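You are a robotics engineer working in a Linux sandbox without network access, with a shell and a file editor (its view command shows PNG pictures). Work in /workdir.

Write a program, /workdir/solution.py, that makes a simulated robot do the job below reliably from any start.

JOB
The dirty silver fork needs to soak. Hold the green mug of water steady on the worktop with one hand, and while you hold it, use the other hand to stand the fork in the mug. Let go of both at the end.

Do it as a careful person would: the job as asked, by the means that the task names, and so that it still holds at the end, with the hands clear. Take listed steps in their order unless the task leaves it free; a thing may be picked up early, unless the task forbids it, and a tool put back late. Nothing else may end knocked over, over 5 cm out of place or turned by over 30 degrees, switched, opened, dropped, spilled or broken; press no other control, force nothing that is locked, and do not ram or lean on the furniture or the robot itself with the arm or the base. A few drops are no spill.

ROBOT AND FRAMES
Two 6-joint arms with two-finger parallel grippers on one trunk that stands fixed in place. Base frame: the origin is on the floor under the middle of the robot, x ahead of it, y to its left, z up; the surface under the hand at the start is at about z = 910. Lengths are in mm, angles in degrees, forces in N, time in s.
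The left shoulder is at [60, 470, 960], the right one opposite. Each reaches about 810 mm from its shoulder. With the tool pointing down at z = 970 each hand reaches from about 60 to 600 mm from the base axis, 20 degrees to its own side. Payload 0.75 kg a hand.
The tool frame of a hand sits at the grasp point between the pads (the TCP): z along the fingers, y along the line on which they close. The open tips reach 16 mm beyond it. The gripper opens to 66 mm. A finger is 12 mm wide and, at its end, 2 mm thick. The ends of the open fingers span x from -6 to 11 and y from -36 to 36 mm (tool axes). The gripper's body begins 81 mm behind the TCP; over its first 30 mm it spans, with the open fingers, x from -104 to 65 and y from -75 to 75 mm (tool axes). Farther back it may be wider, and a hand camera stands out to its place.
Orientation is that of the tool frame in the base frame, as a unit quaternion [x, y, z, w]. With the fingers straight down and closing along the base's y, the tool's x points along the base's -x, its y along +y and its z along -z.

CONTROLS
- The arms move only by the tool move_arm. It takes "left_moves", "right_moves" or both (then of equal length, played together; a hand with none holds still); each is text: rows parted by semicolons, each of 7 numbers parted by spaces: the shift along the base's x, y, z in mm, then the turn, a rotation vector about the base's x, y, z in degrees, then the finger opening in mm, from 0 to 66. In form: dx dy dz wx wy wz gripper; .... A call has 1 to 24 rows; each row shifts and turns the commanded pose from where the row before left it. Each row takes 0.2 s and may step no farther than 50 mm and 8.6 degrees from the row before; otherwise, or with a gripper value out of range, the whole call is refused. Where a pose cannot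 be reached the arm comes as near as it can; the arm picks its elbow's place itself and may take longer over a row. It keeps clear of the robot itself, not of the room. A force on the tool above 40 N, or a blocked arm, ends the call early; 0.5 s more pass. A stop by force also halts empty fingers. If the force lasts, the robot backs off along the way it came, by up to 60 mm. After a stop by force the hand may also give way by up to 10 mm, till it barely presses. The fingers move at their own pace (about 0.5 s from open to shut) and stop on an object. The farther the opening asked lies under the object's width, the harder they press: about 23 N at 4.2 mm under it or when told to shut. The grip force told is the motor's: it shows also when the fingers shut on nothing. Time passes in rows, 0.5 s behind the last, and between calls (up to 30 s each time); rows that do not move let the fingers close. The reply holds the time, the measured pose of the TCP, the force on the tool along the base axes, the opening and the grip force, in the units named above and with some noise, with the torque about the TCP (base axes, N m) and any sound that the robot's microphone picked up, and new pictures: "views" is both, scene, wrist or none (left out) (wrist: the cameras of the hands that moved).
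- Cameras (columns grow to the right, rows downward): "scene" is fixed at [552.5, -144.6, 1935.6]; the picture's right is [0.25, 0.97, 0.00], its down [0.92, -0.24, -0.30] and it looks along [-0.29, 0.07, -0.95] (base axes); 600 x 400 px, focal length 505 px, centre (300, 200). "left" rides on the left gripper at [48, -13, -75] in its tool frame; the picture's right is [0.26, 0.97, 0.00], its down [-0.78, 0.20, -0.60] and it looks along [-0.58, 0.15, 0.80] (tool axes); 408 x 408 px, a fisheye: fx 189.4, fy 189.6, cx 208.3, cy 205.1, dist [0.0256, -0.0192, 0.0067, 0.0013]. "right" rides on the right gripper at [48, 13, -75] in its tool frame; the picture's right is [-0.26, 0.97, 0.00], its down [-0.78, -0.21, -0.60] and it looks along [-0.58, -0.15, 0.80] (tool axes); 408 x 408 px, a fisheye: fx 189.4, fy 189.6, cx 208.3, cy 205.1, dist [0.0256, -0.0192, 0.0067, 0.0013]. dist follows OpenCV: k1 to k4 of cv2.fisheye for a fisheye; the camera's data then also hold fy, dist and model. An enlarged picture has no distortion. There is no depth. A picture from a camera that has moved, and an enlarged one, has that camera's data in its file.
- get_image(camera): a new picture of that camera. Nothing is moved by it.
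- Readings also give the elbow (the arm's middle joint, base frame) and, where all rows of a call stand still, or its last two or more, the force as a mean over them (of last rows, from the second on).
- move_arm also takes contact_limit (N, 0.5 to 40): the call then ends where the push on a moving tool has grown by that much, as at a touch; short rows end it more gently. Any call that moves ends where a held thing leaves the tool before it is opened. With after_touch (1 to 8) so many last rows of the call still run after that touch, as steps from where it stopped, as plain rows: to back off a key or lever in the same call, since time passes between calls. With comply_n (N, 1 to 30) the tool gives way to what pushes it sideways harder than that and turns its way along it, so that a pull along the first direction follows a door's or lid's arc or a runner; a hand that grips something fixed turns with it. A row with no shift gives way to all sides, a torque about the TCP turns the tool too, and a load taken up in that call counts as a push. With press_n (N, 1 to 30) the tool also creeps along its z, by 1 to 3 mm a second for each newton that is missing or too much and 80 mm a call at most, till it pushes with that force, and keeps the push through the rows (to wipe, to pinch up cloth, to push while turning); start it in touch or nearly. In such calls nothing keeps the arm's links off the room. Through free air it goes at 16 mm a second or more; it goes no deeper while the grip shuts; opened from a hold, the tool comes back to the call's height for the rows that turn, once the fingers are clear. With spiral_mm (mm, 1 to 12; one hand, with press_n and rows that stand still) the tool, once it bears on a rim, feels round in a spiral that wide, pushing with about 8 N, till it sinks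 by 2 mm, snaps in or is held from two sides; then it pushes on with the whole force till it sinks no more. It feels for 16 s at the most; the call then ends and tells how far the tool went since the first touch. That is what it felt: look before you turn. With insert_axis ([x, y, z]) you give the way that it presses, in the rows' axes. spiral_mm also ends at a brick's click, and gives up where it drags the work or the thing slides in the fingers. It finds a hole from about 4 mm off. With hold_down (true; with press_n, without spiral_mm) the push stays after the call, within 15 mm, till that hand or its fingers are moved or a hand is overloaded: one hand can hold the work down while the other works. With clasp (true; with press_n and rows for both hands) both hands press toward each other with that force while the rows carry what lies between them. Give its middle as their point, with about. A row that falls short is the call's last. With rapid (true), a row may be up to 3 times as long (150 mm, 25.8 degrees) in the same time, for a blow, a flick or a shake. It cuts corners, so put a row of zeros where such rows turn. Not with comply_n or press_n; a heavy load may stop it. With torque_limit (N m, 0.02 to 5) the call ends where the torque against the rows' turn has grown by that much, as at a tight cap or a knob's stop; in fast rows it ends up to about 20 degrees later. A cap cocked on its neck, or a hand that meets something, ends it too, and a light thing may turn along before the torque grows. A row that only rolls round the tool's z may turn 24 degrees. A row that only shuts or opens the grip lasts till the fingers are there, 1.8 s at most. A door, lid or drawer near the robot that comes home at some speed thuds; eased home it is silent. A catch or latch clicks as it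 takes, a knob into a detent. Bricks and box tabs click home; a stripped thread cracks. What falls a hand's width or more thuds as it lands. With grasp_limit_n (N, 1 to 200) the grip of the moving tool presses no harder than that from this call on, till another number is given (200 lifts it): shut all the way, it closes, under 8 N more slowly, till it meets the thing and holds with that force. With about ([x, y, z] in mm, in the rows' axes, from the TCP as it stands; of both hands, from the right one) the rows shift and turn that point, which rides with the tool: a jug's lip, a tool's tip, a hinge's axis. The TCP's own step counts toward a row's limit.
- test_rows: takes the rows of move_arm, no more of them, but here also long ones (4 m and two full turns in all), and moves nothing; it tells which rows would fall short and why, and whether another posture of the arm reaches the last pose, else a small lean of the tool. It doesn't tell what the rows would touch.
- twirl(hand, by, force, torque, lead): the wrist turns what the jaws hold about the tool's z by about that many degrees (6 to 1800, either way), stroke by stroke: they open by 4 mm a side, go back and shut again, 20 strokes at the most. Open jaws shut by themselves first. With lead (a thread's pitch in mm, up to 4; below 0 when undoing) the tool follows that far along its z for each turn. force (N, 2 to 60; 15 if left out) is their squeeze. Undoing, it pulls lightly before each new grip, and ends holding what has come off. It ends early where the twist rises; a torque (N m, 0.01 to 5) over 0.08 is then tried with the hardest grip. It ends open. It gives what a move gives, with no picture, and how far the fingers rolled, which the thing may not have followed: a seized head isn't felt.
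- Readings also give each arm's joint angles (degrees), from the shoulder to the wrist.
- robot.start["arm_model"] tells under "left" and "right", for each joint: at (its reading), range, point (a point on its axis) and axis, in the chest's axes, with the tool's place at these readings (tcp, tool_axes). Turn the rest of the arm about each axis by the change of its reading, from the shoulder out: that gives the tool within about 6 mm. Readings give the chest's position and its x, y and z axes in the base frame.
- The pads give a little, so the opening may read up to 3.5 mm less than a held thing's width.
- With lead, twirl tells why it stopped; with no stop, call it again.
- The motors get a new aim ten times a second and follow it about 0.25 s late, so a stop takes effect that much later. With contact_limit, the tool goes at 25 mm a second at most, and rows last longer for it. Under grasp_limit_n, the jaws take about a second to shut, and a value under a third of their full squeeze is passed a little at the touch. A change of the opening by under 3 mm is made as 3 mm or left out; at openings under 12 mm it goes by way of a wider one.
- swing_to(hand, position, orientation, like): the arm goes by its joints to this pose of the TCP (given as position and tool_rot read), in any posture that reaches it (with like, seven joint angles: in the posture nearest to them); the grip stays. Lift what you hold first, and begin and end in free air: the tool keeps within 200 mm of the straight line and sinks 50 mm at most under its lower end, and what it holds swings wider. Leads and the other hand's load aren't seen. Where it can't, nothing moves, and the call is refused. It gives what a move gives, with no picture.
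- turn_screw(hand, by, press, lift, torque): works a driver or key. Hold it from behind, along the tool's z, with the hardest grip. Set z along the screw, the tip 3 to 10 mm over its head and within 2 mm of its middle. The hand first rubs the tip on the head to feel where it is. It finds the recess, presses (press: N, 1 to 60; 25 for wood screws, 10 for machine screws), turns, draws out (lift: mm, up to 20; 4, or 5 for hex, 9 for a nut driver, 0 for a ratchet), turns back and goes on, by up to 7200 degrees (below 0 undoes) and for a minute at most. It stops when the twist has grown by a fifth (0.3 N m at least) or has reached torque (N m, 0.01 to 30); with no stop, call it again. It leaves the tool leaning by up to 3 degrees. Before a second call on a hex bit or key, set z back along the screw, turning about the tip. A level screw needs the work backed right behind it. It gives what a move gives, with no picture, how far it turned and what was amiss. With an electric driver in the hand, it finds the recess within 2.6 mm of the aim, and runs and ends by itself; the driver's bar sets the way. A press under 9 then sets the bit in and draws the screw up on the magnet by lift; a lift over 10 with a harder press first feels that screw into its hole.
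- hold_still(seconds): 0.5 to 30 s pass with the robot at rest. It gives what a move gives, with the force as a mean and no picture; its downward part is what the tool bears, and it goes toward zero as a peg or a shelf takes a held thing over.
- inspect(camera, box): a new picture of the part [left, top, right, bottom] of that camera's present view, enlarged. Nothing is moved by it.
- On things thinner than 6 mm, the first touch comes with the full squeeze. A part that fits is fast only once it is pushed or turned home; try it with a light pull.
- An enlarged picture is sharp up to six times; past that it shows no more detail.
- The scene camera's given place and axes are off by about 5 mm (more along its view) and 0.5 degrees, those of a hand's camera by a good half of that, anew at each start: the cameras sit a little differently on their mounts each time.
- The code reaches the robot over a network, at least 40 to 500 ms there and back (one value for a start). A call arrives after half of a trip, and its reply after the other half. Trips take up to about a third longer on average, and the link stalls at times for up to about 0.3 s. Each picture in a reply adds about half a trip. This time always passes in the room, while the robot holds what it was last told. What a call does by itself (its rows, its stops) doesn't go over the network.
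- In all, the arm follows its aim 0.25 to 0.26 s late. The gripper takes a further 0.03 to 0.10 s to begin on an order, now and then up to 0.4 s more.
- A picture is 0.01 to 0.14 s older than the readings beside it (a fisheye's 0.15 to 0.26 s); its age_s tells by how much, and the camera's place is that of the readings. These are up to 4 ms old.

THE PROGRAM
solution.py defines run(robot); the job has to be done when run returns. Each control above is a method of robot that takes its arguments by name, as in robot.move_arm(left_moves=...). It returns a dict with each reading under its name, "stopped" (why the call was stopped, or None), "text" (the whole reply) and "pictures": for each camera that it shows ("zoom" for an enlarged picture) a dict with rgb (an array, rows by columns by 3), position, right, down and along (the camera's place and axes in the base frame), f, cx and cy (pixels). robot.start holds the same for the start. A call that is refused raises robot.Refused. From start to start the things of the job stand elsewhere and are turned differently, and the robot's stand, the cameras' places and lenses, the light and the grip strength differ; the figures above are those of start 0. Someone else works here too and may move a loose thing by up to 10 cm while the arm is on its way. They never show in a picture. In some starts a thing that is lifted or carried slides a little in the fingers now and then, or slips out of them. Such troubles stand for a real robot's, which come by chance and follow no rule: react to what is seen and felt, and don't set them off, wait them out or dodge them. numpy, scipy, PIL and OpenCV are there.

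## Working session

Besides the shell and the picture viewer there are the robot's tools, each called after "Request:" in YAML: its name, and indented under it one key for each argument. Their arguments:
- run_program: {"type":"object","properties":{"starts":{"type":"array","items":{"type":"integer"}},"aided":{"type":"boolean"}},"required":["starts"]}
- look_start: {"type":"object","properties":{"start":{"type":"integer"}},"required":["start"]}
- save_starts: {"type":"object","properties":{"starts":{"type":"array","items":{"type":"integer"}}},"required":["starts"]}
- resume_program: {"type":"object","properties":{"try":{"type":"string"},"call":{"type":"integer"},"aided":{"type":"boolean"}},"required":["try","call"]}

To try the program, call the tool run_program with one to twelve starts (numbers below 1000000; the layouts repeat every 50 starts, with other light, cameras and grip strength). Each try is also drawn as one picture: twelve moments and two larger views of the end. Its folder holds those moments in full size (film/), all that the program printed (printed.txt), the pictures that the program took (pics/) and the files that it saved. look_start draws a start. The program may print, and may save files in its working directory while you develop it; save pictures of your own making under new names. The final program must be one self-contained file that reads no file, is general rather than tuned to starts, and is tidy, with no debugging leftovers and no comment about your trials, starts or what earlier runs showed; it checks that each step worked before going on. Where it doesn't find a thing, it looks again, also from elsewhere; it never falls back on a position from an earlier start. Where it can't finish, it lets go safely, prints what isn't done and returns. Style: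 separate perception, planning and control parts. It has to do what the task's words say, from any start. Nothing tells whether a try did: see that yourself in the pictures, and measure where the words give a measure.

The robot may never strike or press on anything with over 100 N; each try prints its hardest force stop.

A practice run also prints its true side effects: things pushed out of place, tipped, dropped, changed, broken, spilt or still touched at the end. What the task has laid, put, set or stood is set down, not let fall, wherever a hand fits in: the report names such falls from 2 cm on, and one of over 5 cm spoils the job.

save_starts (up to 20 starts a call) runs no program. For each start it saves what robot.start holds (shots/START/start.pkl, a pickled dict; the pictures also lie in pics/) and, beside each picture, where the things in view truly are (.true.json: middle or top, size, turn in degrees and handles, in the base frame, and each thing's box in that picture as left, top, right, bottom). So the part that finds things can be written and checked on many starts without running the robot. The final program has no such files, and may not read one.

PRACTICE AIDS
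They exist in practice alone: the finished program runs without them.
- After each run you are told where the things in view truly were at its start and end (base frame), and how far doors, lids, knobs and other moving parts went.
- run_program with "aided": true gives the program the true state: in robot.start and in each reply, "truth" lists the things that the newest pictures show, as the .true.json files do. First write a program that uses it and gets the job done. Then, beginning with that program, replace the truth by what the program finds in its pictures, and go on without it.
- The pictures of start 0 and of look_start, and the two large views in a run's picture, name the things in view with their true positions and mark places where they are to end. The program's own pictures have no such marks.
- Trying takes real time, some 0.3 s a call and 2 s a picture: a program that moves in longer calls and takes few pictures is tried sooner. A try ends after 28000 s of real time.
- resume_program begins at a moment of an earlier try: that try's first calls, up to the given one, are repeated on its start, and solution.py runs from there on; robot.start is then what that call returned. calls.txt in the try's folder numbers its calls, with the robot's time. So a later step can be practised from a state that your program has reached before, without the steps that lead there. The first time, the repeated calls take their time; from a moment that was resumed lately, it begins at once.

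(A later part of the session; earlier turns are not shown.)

```bash
cd /workdir && cat src/30_kin.py src/31_plan.py
```

```text
# ======================================================================================
# Planning
# ======================================================================================

class Kinematics:
    """One arm as a chain: swivel, shoulder, elbow, forearm roll, wrist bend, tool roll."""

    TOOL_AT_ZERO = np.array([[0, 0, 1, 0], [0, 1, 0, 0], [-1, 0, 0, 0], [0, 0, 0, 1]], float)
    USED = [0, 1, 3, 4, 5, 6]

    def __init__(self, hand, start):
        model = start["arm_model"][hand]
        points = np.array(model["point"]) + start["chest position"]
        shoulder, elbow, wrist = points[[1, 3, 5]]
        self.hand, self.shoulder = hand, shoulder
        self.upper, self.fore = np.linalg.norm(elbow - shoulder), np.linalg.norm(wrist - elbow)
        self.palm = np.linalg.norm(np.add(model["tcp"], start["chest position"]) - wrist)
        mirror = np.sign(model["axis"][0][2])
        self.signs = np.array([mirror, 1, 1, mirror, 1, mirror])
        self.low, self.high = np.array(model["range"])[self.USED].T
        at = self.angles(model["at"])
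        upper = elbow - shoulder
        self.crook = np.degrees(np.arctan2(upper @ heading(at[0]), upper[2])) - at[1]  # the elbow's angle when straight
        self.reserve = 8.0  # how much reach a plan has to leave unused

    def angles(self, reading):
        return np.array(reading)[self.USED] * self.signs

    def joints(self, q):
        """Where the elbow and the wrist are."""
        out = heading(q[..., 0])
        lean, dip = np.radians(q[..., 1:2] + self.crook), np.radians(q[..., 1:2] + q[..., 2:3] - 90)
        elbow = self.shoulder + self.upper * (np.sin(lean) * out + np.cos(lean) * Z)
        return elbow, elbow + self.fore * (np.cos(dip) * out - np.sin(dip) * Z)

    def forward(self, q):
        q = np.asarray(q, float)
        return (shift(self.joints(q)[1]) @ about(Z, q[..., 0]) @ about(Y, q[..., 1] + q[..., 2] - 90)
                @ about(X, q[..., 3]) @ about(Y, q[..., 4]) @ about(X, q[..., 5])
                @ self.TOOL_AT_ZERO @ shift(self.palm * Z))

    def solve(self, pose, like=None):
        """Joint angles for tool poses, and how much reach is left (below 0: out of reach).

        Of the wrist's two postures it is the one with the less rolled forearm, or the one
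        that is nearer to the angles in like."""
        offset = place(pose) - self.palm * pose[..., :3, 2] - self.shoulder
        distance = np.linalg.norm(offset, axis=-1)
        a, b = self.upper, self.fore
        span = np.clip(distance, abs(a - b) + 1, a + b)
        inner = np.degrees(np.arccos(np.clip((a * a + b * b - span ** 2) / (2 * a * b), -1, 1)))
        rise = np.degrees(np.arcsin(offset[..., 2] / distance)
                          + np.arccos(np.clip((a * a + span ** 2 - b * b) / (2 * a * span), -1, 1)))
        swivel, shoulder, elbow = bearing(offset), 90 - rise - self.crook, 180 + self.crook - inner
        m = about(Y, 90 - shoulder - elbow) @ about(Z, -swivel) @ pose @ self.TOOL_AT_ZERO.T
        bend = np.degrees(np.arccos(np.clip(m[..., 0, 0], -1, 1)))
        roll = np.degrees(np.arctan2(m[..., 1, 0], -m[..., 2, 0]))
        spin = np.degrees(np.arctan2(m[..., 0, 1], m[..., 0, 2]))
        first = np.stack([swivel, shoulder, elbow, roll, bend, spin], -1)
        second = np.stack([swivel, shoulder, elbow, wrap(roll + 180), -bend, wrap(spin + 180)], -1)
        if like is None:
            swap = np.abs(roll) > 135
        else:
            swap = np.abs(second - like).sum(-1) < np.abs(first - like).sum(-1)
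        return np.where(swap[..., None], second, first), a + b - distance

    def strain(self, q, spare_reach):
        """A cost that grows toward the limits of the arm and is infinite at them."""
        margin = np.minimum(q - self.low, self.high - q)[..., [0, 1, 3, 4, 5]].min(-1)
        cost = (ramp(margin, 20, 4) + 1.5 * ramp(spare_reach, 55, 8) + 0.8 * ramp(np.abs(q[..., 4]), 22, 0)
                + 0.3 * ramp(-np.abs(q[..., 3]), -80, -140))
        return np.where((margin < 4) | (spare_reach < self.reserve) | (q[..., 2] > self.high[2] - 12), np.inf, cost)

    def balls(self, q, opening, held=None):
        """Balls that cover the gripper, the links, and the fork if it is held at this pose in the tool."""
        tool = self.forward(q)
        elbow, wrist = self.joints(q)
        links = [wrist + t * (elbow - wrist) for t in (0.17, 0.35, 0.55, 0.78, 1.0)]
        links += [elbow + t * (self.shoulder - elbow) for t in (0.25, 0.5)]
        links = np.stack(links, -2)
        parts = [carry_balls(tool, hand_balls(self.hand, opening)),
                 np.concatenate([links, np.full(links.shape[:-1] + (1,), 38.0)], -1)]
        if held is not None:
            parts.append(carry_balls(tool @ held, fork_balls()))
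        return np.concatenate(parts, -2)


def ramp(value, free, full):
    """0 on the far side of free, 1 at full, growing as a square."""
    return np.maximum((free - value) / (free - full), 0.0) ** 2


def clearance(first, second):
    """The least distance between two sets of balls; leading axes are broadcast."""
    middle = np.array([450.0, 0.0, 1000.0, 0.0])
    first, second = (first - middle).astype(np.float32), (second - middle).astype(np.float32)
    a, b = first[..., :3], second[..., :3]
    squares = (a * a).sum(-1)[..., :, None] + (b * b).sum(-1)[..., None, :] - 2 * a @ np.swapaxes(b, -1, -2)
    return (np.sqrt(np.maximum(squares, 0)) - first[..., :, None, 3] - second[..., None, :, 3]).min((-1, -2))


def mug_clearance(balls, mug):
    """The least distance from the balls to the mug, taken as a solid body with its handle."""
    local = carry(inverse(mug), balls[..., :3])
    side, above = np.hypot(local[..., 0], local[..., 1]) - MUG_RADIUS, local[..., 2] - MUG_HEIGHT
    body = np.hypot(np.maximum(side, 0), np.maximum(above, 0)) + np.minimum(np.maximum(side, above), 0)
    handle = carry_balls(mug, np.column_stack([HANDLE_LINE[::2], np.full(7, HANDLE_WIDTH / 2)]))
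    return np.minimum((body - balls[..., 3]).min(-1), clearance(balls, handle))


def height(balls):
    """How far the lowest of the balls is above the worktop."""
    return (balls[..., 2] - balls[..., 3]).min(-1) - WORKTOP


# ---- The ways to take the fork, to hold the mug and to stand the fork in it ----------

FORK_OPENING = 34.0                     # how far the fingers are open round the fork
HOLD_KINDS = ("astride its handle", "through its handle", "by its wall")
HOLD_OPENINGS = (44.0, 30.0, 30.0)      # how far the fingers are open round the mug, for each kind
HOLD_WIDTHS = (14.0, 10.0, 6.0)
BACK_OFF = 65.0                         # from how far back a hand looks at what it is to take
HOVER = 35.0                            # how high the tines wait above the rim
MUG_SLIDE = 39.0                        # how far the mug is slid if it is out of reach
DEPTH = MUG_HEIGHT - MUG_FLOOR


def other(hand):
    return HANDS[1 - HANDS.index(hand)]


def fork_grip(along, pitch, cant, flip):
    """The tool's pose on the fork's footprint, with the finger ends down at the worktop.

    along: where the fingers cross the handle; pitch: the angle from the tines' direction down
    to the fingers'; cant: the lean to the side; flip: 180 turns the camera to the other side."""
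    tool = about(X, cant) @ about(Y, pitch) @ Kinematics.TOOL_AT_ZERO @ about(Z, flip)
    slope = np.abs(tool[..., 2, 0])
    tips = np.stack(np.broadcast_arrays(
        along + 3 * tool[..., 0, 2], 0.0, TIP_HALF_WIDTH * slope + 5 * np.abs(tool[..., 2, 1])), -1)
    return shift(tips) @ tool @ shift(-TIP_REACH * Z)


def mug_grips():
    """Ways to hold the mug: tool poses in its frame, their costs, and the index of their kind."""
    slope, swing, flip = grid((25, 35, 45, 55, 65, 78, 90), (-36, -24, -12, 0, 12, 24, 36), (0, 180))
    arc = np.minimum(slope, 58)
    bar = np.array([52.0, 0, 60.5]) + 21.3 * about(Y, -arc)[..., :3, 0]
    astride = (shift(bar) @ about(Z, 180.0) @ about(Y, arc) @ about(Z, swing) @ about(Y, slope - arc), flip,
               0.5 * (swing / 30) ** 2 + 0.3 * ((slope - 45) / 40) ** 2)
    slope, swing, flip = grid((26, 30, 34), (-92, -78, -64, -50, 50, 64, 78, 92), (0, 180))
    through = (shift([72.5, 0, 54.0]) @ about(Z, 180 + swing) @ about(Y, slope), flip,
               1.1 + 0.3 * (swing / 90) ** 2 + 0.4 * ((slope - 26) / 8) ** 2)
    where, side, slope, flip = grid(np.arange(45, 316, 15), (-90, 90), (36, 44, 54, 66, 80), (0, 180))
    wall = (MUG_BORE + 1) * heading(where) + (MUG_HEIGHT - 5) * Z
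    pinch = (shift(wall) @ about(Z, where + side) @ about(Y, slope), flip, 1.8 + 0.4 * ((slope - 60) / 20) ** 2)
    kinds = (astride, through, pinch)
    tool = Kinematics.TOOL_AT_ZERO @ shift(-4 * Z)
    return (np.concatenate([pose @ tool @ about(Z, flip) for pose, flip, _ in kinds]),
            np.concatenate([cost + 0.15 * (flip > 0) for _, flip, cost in kinds]),
            np.concatenate([np.full(len(cost), k) for k, (_, _, cost) in enumerate(kinds)]))


def fork_in_mug(facing, toward, lean):
    """The fork's pose with its tips on the mug's floor, relative to the middle of the mug's foot.

    It faces one way, and its handle leans toward another way by the angle lean."""
    upright = about(Z, facing) @ about(Y, 90.0 + FORK_RISE) @ shift(-FORK_TIP)
    aside = 0.5 * DEPTH * np.tan(np.radians(lean))
    tips = MUG_FLOOR * Z - np.asarray(aside)[..., None] * heading(toward) + 5 * heading(facing)
    return shift(tips) @ about(heading(toward + 90), lean) @ upright


def fork_on_way(final, rise):
    """The fork's pose when its tips are this far above their final place, and nearer the middle."""
    share = min(rise / DEPTH, 1.0)
    return shift((spot(final, FORK_TIP) - 5 * final[..., :3, 2]) * [-share, -share, 0] + rise * Z) @ final


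def leaning_balls(mug):
    """Balls that cover a fork in the mug, whichever way it leans."""
    ways = heading(np.arange(0, 360, 30.0))
    return carry_balls(mug, np.concatenate([np.column_stack([out * ways + up * Z, np.full(12, 20.0)])
                                            for out, up in ((55, 120), (85, 150))]))


def lookout(hand, x, y, z, inward, pitch):
    """A tool pose high over the worktop from which the hand's camera looks ahead and inward."""
    side = 1 if hand == "left" else -1
    return shift([x, side * y, WORKTOP + z]) @ about(Z, -side * inward) @ about(Y, pitch) @ Kinematics.TOOL_AT_ZERO


def backed_off(tool, distance=BACK_OFF):
    return tool @ shift(-distance * Z)


def cheapest(cost, count):
    order = np.argsort(cost)[:count]
    return order[np.isfinite(cost[order])]


@dataclass
class Holds:
    """Ways to hold the mug, one in each row."""
    grips: np.ndarray
    costs: np.ndarray
    kinds: np.ndarray
    balls: np.ndarray     # of the arm that holds
    leaving: np.ndarray   # of that arm as it lets go and backs off


@dataclass
class Finish:
    """How the job is ended, once the fork is in a hand."""
    cost: float
    hold: np.ndarray      # the holding tool in the mug's frame
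    kind: int
    final: np.ndarray     # the fork, as fork_in_mug gives it


@dataclass
class Pick:
    """Which hand takes the fork and how; with lay_at, only to lay it there for a better grip."""
    cost: float
    hand: str
    grip: np.ndarray
    lay_at: np.ndarray = None


@dataclass
class Slide:
    """How the mug is slid into reach."""
    cost: float
    hand: str
    hold: np.ndarray
    kind: int
    offset: np.ndarray


class Planner:
    def __init__(self, start):
        self.arms = {hand: Kinematics(hand, start) for hand in HANDS}
        self.scene_camera = np.array(start["pictures"]["scene"]["position"], float)
        self.worktop = None
        self.shunned = []  # tool poses at which a step has gone wrong more than once

    def risk(self, balls):
        return 2.5 * ramp(self.worktop.headroom(balls), 30, 0)

    def line(self, hand, poses):
        """Joint angles and the cost for tool poses that are passed in turn (first axis)."""
        arm = self.arms[hand]
        q, spare = arm.solve(poses, like=arm.solve(poses[0])[0])
        jump = np.abs(np.diff(q, axis=0)).max((0, -1))
        cost = arm.strain(q, spare).max(0) + 0.8 * ramp(-jump, -25, -100)
        for tool in self.shunned:
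            cost += np.exp(-(((poses - tool) / [0.6, 0.6, 0.6, 60]) ** 2).sum((-1, -2))).max(0)
        return q, np.where(jump > 100, np.inf, cost)

    def picks(self, hand, tools, mug):
        """The cost of taking the fork, or laying it down, with each of these tool poses."""
        q, cost = self.line(hand, np.stack([tools, backed_off(tools), shift(25 * Z) @ tools]))
        usable = cost < 4
        cost[~usable] = np.inf
        if usable.any():
            balls = self.arms[hand].balls(q[:2, usable], 50.0)
            near, low = mug_clearance(balls, mug).min(0), height(balls[0, :, FINGER_BALLS:])
            cost[usable] += np.where((near < 12) | (low < 8), np.inf,
                                     ramp(near, 45, 12) + 0.7 * ramp(low, 40, 8) + self.risk(balls[0]))
        return cost

    def holds(self, hand, mug, count=36):
        """The best ways for this hand to hold the mug."""
        arm = self.arms[hand]
        grips, cost, kinds = mug_grips()
        q, strain = self.line(hand, np.stack([mug @ grips, backed_off(mug @ grips)]))
        balls = np.concatenate([arm.balls(q[0, kinds == k], width) for k, width in enumerate(HOLD_WIDTHS)])
        near, low = mug_clearance(balls[:, FINGER_BALLS:], mug), height(balls[:, FINGER_BALLS:])
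        cost += strain + np.where((near < 12) | (low < 20), np.inf, 0.5 * ramp(low, 60, 20) + self.risk(balls))
        best = np.concatenate([cheapest(np.where(kinds == k, cost, np.inf), count) for k in range(len(HOLD_KINDS))])
        leaving = np.concatenate(list(arm.balls(q[:, best], 30.0)), -2)
        return Holds(grips[best], cost[best], kinds[best], balls[best], leaving)

    def finish(self, hand, held, mug, holds, count=50):
        """The best way to stand the fork, which this hand holds at the pose held, in the held mug.

        The fork had better lean askew of the scene camera's line of sight, so that its outline shows."""
        arm, foot = self.arms[hand], shift(place(mug))
        facing, side, lean = np.concatenate([
            grid(np.arange(0, 360, 15), (0, 40, -40, 90, -90, 140, -140, 180), (8, 16, 23)),
            grid(np.arange(0, 360, 5), (0,), (27, 31))], 1)
        final = fork_in_mug(facing, facing + side, lean)
        tools = [foot @ fork_on_way(final, rise) @ inverse(held) for rise in (0, DEPTH / 2, DEPTH + HOVER)]
        q, cost = self.line(hand, np.stack([backed_off(tools[0], 45)] + tools))
        askew = np.linalg.norm(np.cross(final[:, :3, 0], unit(self.scene_camera - spot(mug, 200 * Z))), axis=1)
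        cost += 0.5 * ((lean - 19) / 11) ** 2 + 0.4 * np.abs(np.sin(np.radians(side))) + 0.8 * ramp(askew, 0.35, 0.1)
        usable = np.flatnonzero(np.isfinite(cost))
        if not len(usable) or not len(holds.costs):
            return None
        balls = arm.balls(q[1, usable], FORK_OPENING)
        near, low = mug_clearance(balls, mug), height(balls)
        cost[usable] += np.where((near < 4) | (low < 18), np.inf,
                                 3 * ramp(near, 28, 8) + 0.5 * ramp(low, 80, 25) + self.risk(balls))
        spread = [cheapest(np.where(facing // 30 == sector, cost, np.inf), 4) for sector in range(12)]
        best = np.unique(np.concatenate(spread + [cheapest(cost, count // 2)]))
        if not len(best):
            return None
        swept = arm.balls(q[1:, best], FORK_OPENING, held)
        swept[:, :, -len(fork_balls()):, 3] -= 8
        swept = np.concatenate(list(swept), -2)
        at_rest = foot @ fork_in_mug(facing[best], (facing + side)[best], np.full(len(best), 33.0))
        room = np.stack([clearance(one, holds.balls) for one in swept])
        after = clearance(carry_balls(at_rest, fork_balls()[:5])[:, None], holds.leaving[None])
        total = cost[best, None] + holds.costs + 3 * ramp(room, 35, 8) + ramp(after, 35, 8)
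        total[(room < 4) | (after < 4)] = np.inf
        i, j = np.unravel_index(np.argmin(total), total.shape)
        if not np.isfinite(total[i, j]):
            return None
        return Finish(total[i, j], holds.grips[j], int(holds.kinds[j]), final[best[i]])

    def useful_grips(self, lie, mug):
        """The grips on a fork that lies so with which the job can be ended: (cost, hand, along, pitch, flip)."""
        found = []
        for hand in HANDS:
            holds = self.holds(other(hand), mug)
            for along, pitches, extra in ((-46, (48, 60, 75, 90, 105), 0.0), (-64, (44, 52, 62, 80, 100), 0.8)):
                for pitch, flip in itertools.product(pitches, (180, 0)):
                    finish = self.finish(hand, inverse(fork_grip(along, pitch, 0.0, flip)) @ lie, mug, holds)
                    if finish:
                        blind = (flip == 0) * (0.3 + ramp(pitch, 75, 48))
                        found.append((finish.cost + extra + blind, hand, along, pitch, flip))
                if found and min(found)[0] < 1.5:
                    break
        return sorted(found)

    def pick(self, fork, mug):
        """The best way to take the fork from where it lies, or None."""
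        grips = self.useful_grips(fork.lie, mug)
        options = []
        cants = np.array([0.0, -5, 5, -10, 10, -15, 15])
        for cost, hand, along, pitch, flip in grips:
            tools = fork_grip(along, pitch, cants, flip)
            askew = (cants / 10) ** 2 * (0.8 if along > -50 else 2.0)
            costs = cost + askew + self.picks(hand, fork.footprint @ tools, mug)
            options.append(Pick(costs.min(), hand, tools[costs.argmin()]))
        if grips and min(o.cost for o in options) > grips[0][0] + 1.5:
            options += self.detours(fork, mug, grips[:6])
        return min((o for o in options if np.isfinite(o.cost)), key=lambda o: o.cost, default=None)

    def detours(self, fork, mug, grips):
        """Ways to lay the fork where one of these grips can take it."""
        x, y, yaw = grid(np.arange(290, 560, 30), np.arange(-330, 331, 30), np.arange(0, 360, 20))
        spots = standing(x, y, yaw)
        balls = carry_balls(spots @ fork.lie, fork_balls())
        free = (self.worktop.room(balls) > 25) & (mug_clearance(balls, mug) > 50)
        spots = spots[free]
        if not len(spots):
            return []
        then = np.min([cost + self.picks(hand, spots @ fork_grip(along, pitch, 0.0, flip), mug)
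                       for cost, hand, along, pitch, flip in grips], 0)
        then += 1.5 + np.linalg.norm(place(spots) - place(fork.footprint), axis=-1) / 600
        best = cheapest(then, 400)
        spots, then = spots[best], then[best]
        along, pitch, cant, flip = grid((-25, 0), (48, 60, 75, 90, 105, 120, 132), np.arange(-27, 28, 9), (0, 180))
        tools = fork_grip(along, pitch, cant, flip)
        options = []
        for hand in HANDS:
            first = self.picks(hand, fork.footprint @ tools, mug) + (cant / 12) ** 2 + 0.2 * (along > -10)
            for k in cheapest(first, 24 if len(spots) else 0):
                total = first[k] + then + self.picks(hand, spots @ tools[k], mug)
                q = self.arms[hand].solve(np.concatenate([[fork.footprint], spots]) @ tools[k])[0]
                total += np.abs(q[1:] - q[0]).max(-1) / 300
                options.append(Pick(total.min(), hand, tools[k], spots[total.argmin()]))
        return options

    def draw_out(self, hand, fork, grip, mug):
        """The shift along the fork that draws it from under a rim before it is lifted; None if no rim is near."""
        lengths = np.array([0.0, -22, 22, -44, 44])
        shifts = shift(lengths[:, None] * fork.footprint[:3, 0])
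        balls = carry_balls(shifts @ fork.pose, fork_balls())
        effort = np.minimum(self.picks(hand, shifts @ fork.footprint @ grip, mug), 99)
        cost = (2 * ramp(self.worktop.headroom(balls + [0, 0, 55, 0]), 45, 0) + np.abs(lengths) / 200
                + ramp(mug_clearance(balls, mug), 25, 5) * (lengths != 0) + 0.5 * np.maximum(effort - effort[0], 0))
        return shifts[cost.argmin()] if cost.argmin() else None

    def slide(self, fork, mug):
        """The best short slide of the mug, for when it stands where the hands can't work together."""
        options = []
        for offset in MUG_SLIDE * heading(np.arange(0, 360, 30.0)):
            moved = shift(offset) @ mug
            body = carry_balls(moved, np.array([[0, 0, 70, MUG_RADIUS], [60, 0, 60, 15]]))
            if self.worktop.headroom(body) < 8 or mug_clearance(carry_balls(fork.pose, fork_balls()), moved) < 25:
                continue
            pick = self.pick(fork, moved)
            for hand in HANDS if pick else ():
                holds = self.holds(hand, mug)
                ends = moved @ holds.grips
                costs = holds.costs + self.line(hand, np.stack([ends, backed_off(ends)]))[1]
                options += [Slide(pick.cost + 0.3 * costs[k], hand, holds.grips[k], holds.kinds[k], offset)
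                            for k in cheapest(costs, 1)]
        return min(options, key=lambda o: o.cost, default=None)

    def viewpoints(self, hand, mug, others, then, best_slope=0.0, not_along=Z):
        """Tool poses from which this hand's camera sees the mug and the tines over it, the best first.

        They look from other sides than the tool does at the pose then, which comes next."""
        arm = self.arms[hand]
        way, slope, distance = grid(np.arange(0, 360, 12), (12, 24, 36, 48, 60), (100, 135, 170))
        tools = (shift(spot(mug, (MUG_HEIGHT + 55) * Z)) @ about(Z, way) @ about(Y, slope)
                 @ Kinematics.TOOL_AT_ZERO @ shift(-distance[:, None] * Z))
        q, spare = arm.solve(tools)
        balls = arm.balls(q, OPEN)
        room = np.minimum(clearance(balls, others), mug_clearance(balls, mug))
        alike = np.cos(np.radians(way - bearing(place(mug) - place(then)))) ** 2
        cost = (arm.strain(q, spare) + self.risk(balls) + np.where(room < 20, np.inf, 2 * ramp(room, 55, 20))
                + ramp(height(balls), 60, 20) + np.abs(q - arm.solve(then)[0]).max(-1) / 90
                + alike ** 2 + 1.5 * ramp(-np.abs(heading(way) @ not_along), -0.7, -1)
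                + ((slope - best_slope) / 50) ** 2 + ((distance - 125) / 80) ** 2)
        return tools[sorted(np.concatenate([cheapest(np.where(way // 36 == k, cost, np.inf), 1) for k in range(10)]),
                            key=cost.__getitem__)]

    def route(self, hand, start, goal, opening, mug, others, held=None):
        """Joint angles from start to goal that keep the arm, and the fork in it, clear of things."""
        arm = self.arms[hand]

        def room(q):
            balls = arm.balls(q, opening, held)
            if self.worktop is None:
                return np.stack([height(balls), height(balls) - 130, clearance(balls, others), height(balls)], -1)
            return np.stack([height(balls), mug_clearance(balls, mug), clearance(balls, others),
                             self.worktop.headroom(balls)], -1)

        def trouble(path):
            wanted = np.minimum(room(path[[0, -1]]), 45.0) - 3
            sweep = np.cumsum(np.linalg.norm(np.diff(path, axis=0, prepend=path[:1]) * [2, 2, 2, 1, 1, 1], axis=-1))
            ease = np.minimum(wanted[0] + 0.6 * sweep[:, None], wanted[1] + 0.6 * (sweep[-1] - sweep[:, None]))
            lack = np.maximum(np.minimum(ease, 45.0) - room(path), 0).max(0)
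            tool = arm.forward(path)
            cost = lack @ [1, 1, 1, 0.3] + sweep[-1] / 40 + max(place(tool)[:, 2].max() - WORKTOP - 330, 0) / 10
            if held is not None:
                cost += np.maximum(self.worktop.front + 60 - place(tool @ held)[:, 0], 0).max() / 8
            return cost

        def through(*corners):
            legs = [np.linspace(a, b, 2 + int(np.abs(b - a).max() / 4))[1:] for a, b in zip(corners, corners[1:])]
            return np.concatenate([[corners[0]]] + legs)

        def raised(q, by):
            return np.clip(q + by * np.array([0, -1, -0.2, 0, 0, 0]), arm.low + 4, arm.high - 4)

        paths = [through(start, goal)]
        paths += [through(start, raised((start + goal) / 2, by), goal) for by in (6, 14, 24)]
        paths += [through(start, raised(start, a), raised(goal, b), goal)
                  for a, b in itertools.product((0, 7, 15, 26), repeat=2) if a or b]
        for share, by in itertools.product((0, 1), (0, 10, 22)):
            corner = np.concatenate([(start, goal)[share][:3], (goal, start)[share][3:]])
            paths.append(through(start, raised((start, goal)[0], by), raised(corner, by), raised(goal, by), goal))
        return min(paths, key=trouble)
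```

```bash
cd /workdir && cat src/40_control.py src/50_job.py
```

```text
# ======================================================================================
# Control
# ======================================================================================

class Arm:
    """Moves one arm. Its joints are soft and stick, so the command has to lead each joint by
    its play in the way that it goes, and every move starts from where the tool was read."""

    ROWS = 24

    def __init__(self, robot, kinematics):
        self.robot, self.kinematics, self.hand = robot, kinematics, kinematics.hand
        self.opening, self.lead = OPEN, np.zeros(6)
        self.read(robot.start)

    @staticmethod
    def play(q):
        """How far the command must be ahead of each joint to move it."""
        return np.array([0.1, 1.0 + 0.013 * q[1], 0.6, 0.3, 0.35, 0.05])

    @staticmethod
    def sag(q):
        """How far the command must be off each joint to bear the arm's weight."""
        return np.array([0.0, -0.8 - 0.02 * q[1], 0.0, 0.0, 0.0, 0.0])

    def read(self, reply):
        self.pose = shift(reply[self.hand + "_position"])
        self.pose[:3, :3] = Rotation.from_quat(reply[self.hand + "_tool_rot"]).as_matrix()
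        angles = self.kinematics.angles(reply[self.hand + "_joint angles"])
        self.q, self.spare_reach = self.kinematics.solve(self.pose, like=angles)
        self.width, self.force = reply[self.hand + "_width"], reply[self.hand + "_force"]

    def balls(self, held=None):
        return self.kinematics.balls(self.q, self.width, held)

    def send(self, steps, **options):
        """Command these steps, one a row. Returns why the arm was stopped, or None."""
        for first in range(0, len(steps), self.ROWS):
            rows = ";".join(" ".join(f"{v:.3f}" for v in (*step, self.opening))
                            for step in steps[first:first + self.ROWS])
            reply = self.robot.move_arm(**{self.hand + "_moves": rows}, **options)
            self.read(reply)
            if reply["stopped"]:
                self.lead = np.clip(-self.sag(self.q), -self.play(self.q), self.play(self.q))
                return reply["stopped"]
        return None

    def track(self, path):
        """Go through these joint angles, one set a row.

        An elbow that gets past straight locks, so it is kept bent: the more, the longer the way."""
        away = np.linalg.norm(place(self.kinematics.forward(path)) - place(self.pose), axis=1)
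        path[:, 2] = np.maximum(path[:, 2], self.kinematics.crook + 16 + np.minimum(away / 25, 12))
        lead, aims = self.lead, [self.q + self.lead + self.sag(self.q)]
        for before, q in zip([self.q] + list(path), path):
            lead = np.clip(lead + 12 * (q - before), -self.play(q), self.play(q))
            aims.append(q + lead + self.sag(q))
        poses, steps = self.kinematics.forward(aims), []
        for step in map(gap, poses, poses[1:]):
            parts = int(max(np.linalg.norm(step[:3]) / 36, np.linalg.norm(step[3:]) / 7)) + 1
            steps += [step / parts] * parts
        stopped = self.send(steps + [np.zeros(6)])
        if not stopped:
            self.lead = np.clip(path[-1] + lead - self.q, -self.play(self.q), self.play(self.q))
        return stopped

    def follow(self, path, pace=28.0):
        """Go along a path of joint angles at about pace mm a row, easing in and out."""
        path = np.concatenate([[self.q], path[1:]])
        poses = self.kinematics.forward(path)
        legs = np.array(list(map(gap, poses, poses[1:])))
        lengths = np.max([np.linalg.norm(legs[:, :3], axis=1), 4.5 * np.linalg.norm(legs[:, 3:], axis=1),
                          4 * np.abs(np.diff(path, axis=0)).max(1)], 0) / pace + 1e-6
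        marks = np.concatenate([[0], np.cumsum(lengths)])
        rows = int(np.ceil(marks[-1])) + (2 if marks[-1] > 2 else 1)
        speeds = np.minimum(np.minimum(np.arange(rows) + 0.4, rows - 0.3 - np.arange(rows)) / 2, 1)
        passed = np.cumsum(speeds) / speeds.sum() * marks[-1]
        return self.track(np.stack([np.interp(passed, marks, joint) for joint in path.T], -1))

    def straight(self, goal, pace=15.0):
        """Go to the goal along a straight line."""
        step, path = gap(self.pose, goal), [self.q]
        for share in np.linspace(0, 1, 2 + int(np.abs(step).max() / 6))[1:]:
            path.append(self.kinematics.solve(nudge(self.pose, share * step), like=path[-1])[0])
        return self.follow(np.array(path), pace)

    def go(self, goal, pace=15.0, within=2.5, tries=5):
        """Go straight to the goal, again while the soft joints leave the tool off it."""
        lag = np.zeros(3)
        for _ in range(tries):
            stopped = self.straight(goal, pace)
            error = gap(self.pose, goal)
            lag += error[:3]
            if stopped or np.linalg.norm(lag) > 35 or np.linalg.norm(error * [1, 1, 1, 1.5, 1.5, 1.5]) < within:
                break
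        return stopped

    def rest(self):
        """Take the lead out of the command, so that the joints don't creep on while the arm waits."""
        still = self.q + self.sag(self.q)
        step, self.lead = gap(*self.kinematics.forward([still + self.lead, still])), np.zeros(6)
        return self.send([step / 2] * 2)

    def sink(self, rows=8, **options):
        """Creep straight down while nothing bears the tool. Returns how far it sank.

        The command creeps even while the shoulder sticks; its torque tells what lead that leaves."""
        pose, q = self.pose, self.q
        self.send(np.zeros((rows, 6)), press_n=3, insert_axis=[0, 0, -1], **options)
        lever = (self.kinematics.joints(self.q)[1] - self.kinematics.shoulder) / 1000
        self.lead = np.clip(self.lead + 12 * (self.q - q), -self.play(q), self.play(q))
        self.lead[1] = 0.3 - 0.37 * np.cross(lever, self.force) @ heading(self.q[0] + 90)
        return place(pose)[2] - place(self.pose)[2]

    def touch_down(self, floor):
        """Creep down till the tool, or what it holds, rests on something. False if it passes the floor."""
        self.sink()
        while place(self.pose)[2] > floor:
            if self.sink() < 0.8:
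                return True
        return False

    def grip(self, opening, rows=3, **options):
        self.opening = opening
        return self.send(np.zeros((rows, 6)), **options)

    def pinch(self, force):
        """Shut the fingers with their ends kept down on the worktop."""
        self.opening = 0
        self.sink(4, grasp_limit_n=force)


# ======================================================================================
# The job
# ======================================================================================

class Trouble(Exception):
    """A step hasn't worked; the job is taken up again with a fresh look."""


class Slip(Trouble):
    """The fork has left the fingers; it is picked up again."""


def need(result, trouble):
    if result is None or isinstance(result, (bool, np.bool_)) and not result:
        raise Trouble(trouble)
    return result


def apart(first, second):
    return np.linalg.norm(place(first) - place(second))


class Job:
    PATIENCE, MOST_PICKS = 6, 18
    LOOKOUTS = ((320, 440, 330, 27, 45), (380, 170, 290, 12, 60), (230, 600, 300, 12, 60))
    FORK_WIDTHS, MUG_WIDTHS = (0.9, 16.0), (1.5, 24.0)
    AWKWARD = 7.0
    FORK_GRIP, MUG_GRIP = 200, 12

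    def __init__(self, robot):
        self.robot, self.planner = robot, Planner(robot.start)
        self.arms = {hand: Arm(robot, self.planner.arms[hand]) for hand in HANDS}
        self.eyes = Eyes(robot, self.arms)
        self.mug = None         # where the mug stands
        self.carrier = None     # the arm that has the fork,
        self.held = None        # the fork's pose in its tool,
        self.taken_at = None    # and that tool's pose when it took the fork
        self.picks, self.mug_slid = 0, False
        self.fork_in_mug = False
        self.ways_out = {}      # for an arm that is close to a thing: its opening and the poses that lead away

    def run(self):
        """Returns None when the job is done, else what keeps it from being done."""
        troubles = Counter()
        while self.carrier or self.fork_in_mug or self.picks < self.MOST_PICKS:
            try:
                if self.carrier:
                    self.stand_fork()
                elif self.fork_in_mug:
                    return self.check_end()
                else:
                    self.fetch_fork()
            except (Trouble, self.robot.Refused) as trouble:
                troubles[str(trouble)] += 1
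                if troubles[str(trouble)] > 1:
                    self.planner.shunned += [arm.pose for arm in self.arms.values()]
                self.get_clear()
                if troubles[str(trouble)] >= self.PATIENCE and not isinstance(trouble, Slip):
                    return str(trouble)
        return "no grip on the fork has served"

    # ---- Moving about ----

    def check(self, arm, stopped):
        """Raise if the move was stopped, or if it has lost the fork."""
        if arm is self.carrier and arm.width < self.FORK_WIDTHS[0]:
            self.carrier = None
            raise Slip("the fork slipped out of the fingers")
        need(not stopped, f"the {arm.hand} arm was stopped")

    def go(self, arm, goal, pace=15.0, within=3.5):
        self.check(arm, arm.go(goal, pace, within))
        if apart(arm.pose, goal) > within + 10:
            if arm.spare_reach < 15:
                arm.kinematics.reserve += 10
            raise Trouble(f"the {arm.hand} arm fell short")

    def travel(self, arm, goal):
        """Take the arm to a far pose, round whatever is known to be in the way."""
        if np.abs(gap(arm.pose, goal)).max() < 12:
            return
        beside = self.arms[other(arm.hand)]
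        others = beside.balls(self.held if beside is self.carrier else None)
        if self.fork_in_mug:
            others = np.concatenate([others, leaning_balls(self.mug)])
        path = self.planner.route(arm.hand, arm.q, arm.kinematics.solve(goal)[0], arm.width, self.mug, others,
                                  self.held if arm is self.carrier else None)
        self.check(arm, arm.follow(path))
        if apart(arm.pose, goal) > 8:
            self.go(arm, goal, within=8)

    def park(self, arm, lookout_number=0):
        if arm is not self.carrier:
            arm.opening = OPEN
        self.travel(arm, lookout(arm.hand, *self.LOOKOUTS[lookout_number]))

    def leave(self, arm):
        """Take an arm away from the thing that it is close to, letting go of all but the carried fork."""
        opening, poses = self.ways_out.pop(arm.hand, (None, ()))
        if opening and arm is not self.carrier:
            arm.grip(opening)
        for pose in poses:
            arm.go(pose, pace=10, within=8, tries=2)

    def get_clear(self):
        for hand in reversed(list(self.ways_out)):
            self.leave(self.arms[hand])

    # ---- Looking round ----

    def look_round(self, lookout_number):
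        for arm in self.arms.values():
            self.park(arm, lookout_number)
        return {camera: self.eyes.picture(camera) for camera in ("scene",) + HANDS}

    def survey(self):
        """Find the mug and the fork, with the arms out of the way, and map what else is there."""
        mug = fork = None
        for number in range(len(self.LOOKOUTS)):
            views = self.look_round(number)
            mug = self.eyes.find_mug(views) if mug is None else mug
            fork = None if mug is None else self.eyes.find_fork(views, mug)
            if fork is not None:
                break
        self.mug = need(mug, "the mug isn't to be seen")
        need(fork, "the fork isn't to be seen")
        robot = np.concatenate([arm.balls() for arm in self.arms.values()])
        self.planner.worktop = Worktop(views.values(), robot, mug, fork.pose)
        return fork

    def find_mug_again(self):
        """Find the mug, which may have been moved; from the lookouts if the scene camera doesn't show it."""
        mug = self.eyes.find_mug({"scene": self.eyes.picture("scene")})
        for number in range(len(self.LOOKOUTS)):
            if mug is None:
                mug = self.eyes.find_mug(self.look_round(number))
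        self.mug = need(mug, "the mug isn't to be seen")

    # ---- The fork ----

    def fetch_fork(self):
        fork = self.survey()
        pick = self.planner.pick(fork, self.mug)
        if not self.mug_slid and (pick is None or pick.cost > self.AWKWARD):
            slide = self.planner.slide(fork, self.mug)
            if slide and (pick is None or slide.cost < pick.cost - 1.5):
                return self.slide_mug(self.arms[slide.hand], slide)
        need(pick, "no grip on the fork lets it be stood in the mug")
        self.picks += 1
        self.take_fork(self.arms[pick.hand], fork, pick.grip)
        if pick.lay_at is not None:
            self.lay_fork(pick.lay_at @ pick.grip)

    def look_at_fork(self, arm, fork, doubt):
        seen = self.eyes.fork_from_hand(arm.hand, fork, doubt)
        need(seen is not None and apart(seen.footprint, fork.footprint) < 48 * doubt, "the fork isn't where it was")
        return seen

    def take_fork(self, arm, fork, grip):
        draw = self.planner.draw_out(arm.hand, fork, grip, self.mug)
        self.travel(arm, backed_off(fork.footprint @ grip))
        fork = self.look_at_fork(arm, fork, 1.0)
        arm.opening = FORK_OPENING
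        self.ways_out[arm.hand] = FORK_OPENING, [shift(45 * Z) @ fork.footprint @ grip]
        self.go(arm, shift(20 * Z) @ fork.footprint @ grip, within=4)
        fork = self.look_at_fork(arm, fork, 0.5)
        tool = fork.footprint @ grip
        self.go(arm, shift(9 * Z) @ tool, pace=6, within=4)
        need(arm.touch_down(place(tool)[2] - 22), "the fingers don't find the worktop")
        arm.pinch(self.FORK_GRIP)
        need(self.FORK_WIDTHS[0] < arm.width < self.FORK_WIDTHS[1], "the fingers have missed the fork")
        self.carrier, self.taken_at = arm, arm.pose
        slid = (place(arm.pose) - place(tool)) @ fork.footprint[:3, 0]
        self.held = inverse(shift(slid * X) @ grip) @ fork.lie
        if draw is not None:
            self.taken_at = draw @ self.taken_at
            self.go(arm, shift(5 * Z) @ self.taken_at, pace=8, within=8)
        self.go(arm, shift(40 * Z) @ self.taken_at, pace=8, within=8)
        del self.ways_out[arm.hand]
        self.held = self.eyes.fork_in_hand(arm.hand, self.held)

    def lay_fork(self, tool):
        arm = self.carrier
        self.travel(arm, shift(45 * Z) @ tool)
        self.ways_out[arm.hand] = FORK_OPENING, [shift(45 * Z) @ tool]
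        self.go(arm, shift(22 * Z) @ tool, pace=8, within=5)
        need(arm.touch_down(place(tool)[2] - 25), "the fork doesn't come to rest on the worktop")
        self.carrier = None
        self.leave(arm)

    # ---- The mug ----

    def slide_mug(self, arm, slide):
        self.travel(arm, backed_off(self.mug @ slide.hold))
        self.hold_mug(arm, self.look_at_mug(arm)[0], slide.hold, slide.kind)
        self.mug_slid = True
        goal = shift(slide.offset) @ arm.pose
        self.ways_out[arm.hand] = HOLD_OPENINGS[slide.kind], [backed_off(goal)]
        self.go(arm, goal, pace=4, within=6)
        self.mug = shift(slide.offset) @ self.mug
        self.leave(arm)

    def look_at_mug(self, arm, *also):
        seen, view = self.eyes.mug_near(arm.hand, self.mug, *also)
        need(seen is not None and apart(seen, self.mug) < 45, "the mug isn't where it was")
        return seen, view

    def check_mug(self, *also):
        """Raise if the scene camera shows the mug elsewhere. Returns that view."""
        seen, view = self.eyes.mug_near("scene", self.mug, *also)
        need(view and (seen is None or apart(seen, self.mug) < 8), "the mug has been moved")
        return view

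    def stand_fork(self):
        carrier, holder = self.carrier, self.arms[other(self.carrier.hand)]
        self.fork_in_mug = False
        self.park(holder)
        self.find_mug_again()
        finish = self.planner.finish(carrier.hand, self.held, self.mug, self.planner.holds(holder.hand, self.mug))
        if finish is None:
            self.lay_fork(self.taken_at)
            raise Trouble("the fork can't be stood in the mug with this grip")
        self.travel(carrier, self.carrying(finish, DEPTH + HOVER, place(self.mug)))
        self.held = self.eyes.fork_in_hand(carrier.hand, self.held)
        self.go(carrier, self.carrying(finish, DEPTH + HOVER, place(self.mug)), within=10)
        self.check(carrier, carrier.rest())

        seen, error = self.approach_mug(holder, finish)
        self.hold_mug(holder, seen, finish.hold, finish.kind)
        self.lower_fork(finish, error)
        self.leave(holder)

    def carrying(self, finish, rise, foot):
        """The carrier's tool pose with the tips so far over the floor of a mug that stands at foot."""
        return shift(foot) @ fork_on_way(finish.final, rise) @ inverse(self.held)

    def approach_mug(self, holder, finish):
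        """Bring the holder up to the mug, looking at the tines from above and from two sides.

        Returns the mug as the holder's readings have it, and how far the tines are from
        where the carrier's readings have them."""
        fork, before = self.carrier.pose @ self.held, backed_off(self.mug @ finish.hold)
        viewpoints = self.planner.viewpoints(holder.hand, self.mug, self.carrier.balls(self.held), before,
                                             not_along=fork[:3, 1])
        views = [self.check_mug(fork_outline(fork, -70))]
        for stations in ([*viewpoints[:1], before], [*viewpoints[1:3], before]):
            for station in stations:
                self.travel(holder, station)
                seen, view = self.look_at_mug(holder, fork_outline(fork, -70))
                views.append(view)
            self.check_mug()
            found = self.eyes.fork_over_mug(views, fork)
            if found is not None:
                error = spot(found, FORK_TIP) - spot(fork, FORK_TIP)
                if np.linalg.norm(error) < 48:
                    return seen, error
                self.held = inverse(self.carrier.pose) @ found
                raise Trouble("the fork has shifted in the fingers")
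        raise Trouble("the tines aren't to be seen over the mug")

    def hold_mug(self, arm, seen, hold, kind):
        arm.opening = HOLD_OPENINGS[kind]
        self.ways_out[arm.hand] = arm.opening, [backed_off(seen @ hold)]
        self.go(arm, backed_off(seen @ hold, 34))
        near = need(self.eyes.mug_near(arm.hand, seen)[0], "the mug isn't where it was")
        need(apart(near @ hold, seen @ hold) < 14, "the mug has been moved")
        self.go(arm, near @ hold, pace=8)
        self.check(arm, arm.rest() or arm.grip(0, rows=6, grasp_limit_n=self.MUG_GRIP))
        need(self.MUG_WIDTHS[0] < arm.width < self.MUG_WIDTHS[1], "the fingers have missed the mug")
        self.ways_out[arm.hand] = HOLD_OPENINGS[kind], [backed_off(arm.pose)]
        above = self.eyes.mug_near("scene", self.mug)[0]
        if above is not None:
            self.mug = above

    def lower_fork(self, finish, error):
        """Lower the fork till its tips rest on the mug's floor, let go, and draw the hand away."""
        arm, foot = self.carrier, place(self.mug) - error
        floor = place(self.carrying(finish, 0, foot))[2]
        self.go(arm, self.carrying(finish, DEPTH + 15, foot), pace=8, within=3)
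        self.ways_out[arm.hand] = FORK_OPENING, [self.carrying(finish, DEPTH + HOVER, foot)]
        need(not arm.touch_down(floor + DEPTH - 20), "the tines came down on the rim")
        self.fork_in_mug = True
        self.check(arm, arm.go(self.carrying(finish, 20, foot), pace=8, within=6, tries=3))
        need(arm.touch_down(floor - 30) and place(arm.pose)[2] < floor + 30, "the tines don't find the mug's floor")
        self.carrier = None
        away = backed_off(arm.pose, 45)
        self.ways_out[arm.hand] = FORK_OPENING, [away, shift(60 * Z) @ away]
        self.leave(arm)

    def check_end(self):
        """Take the hands away and see that the fork stands in the mug: from above, else also from the sides."""
        for arm in self.arms.values():
            self.park(arm)
        self.find_mug_again()
        leaning = leaning_balls(self.mug)
        views = [self.check_mug(leaning[:, :3])]
        stands = self.eyes.fork_stands(views, self.mug)
        for arm in self.arms.values():
            if not stands:
                for station in self.planner.viewpoints(arm.hand, self.mug, leaning, arm.pose, best_slope=75)[:2]:
                    self.travel(arm, station)
                    views.append(self.look_at_mug(arm, mug_outline(shift(55 * Z) @ self.mug))[1])
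                self.park(arm)
                stands = self.eyes.fork_stands(views, self.mug)
        self.fork_in_mug = stands
        need(stands, "the fork isn't seen to stand in the mug")

    def give_up(self):
        """Put the fork back if it is still in a hand, and take both hands away."""
        for step in (lambda: self.carrier and self.lay_fork(self.taken_at), self.get_clear,
                     *(lambda arm=arm: self.park(arm) for arm in self.arms.values())):
            with contextlib.suppress(Trouble, self.robot.Refused):
                step()


def run(robot):
    job = Job(robot)
    try:
        trouble = job.run()
    except (ValueError, IndexError, cv2.error) as error:
        trouble = f"a picture or a plan couldn't be worked out ({error})"
    if trouble:
        job.give_up()
        print(f"Not done: the fork isn't known to stand in the mug, as {trouble}.")
    else:
        print("Done: the fork stands in the mug, and both hands are clear.")
```

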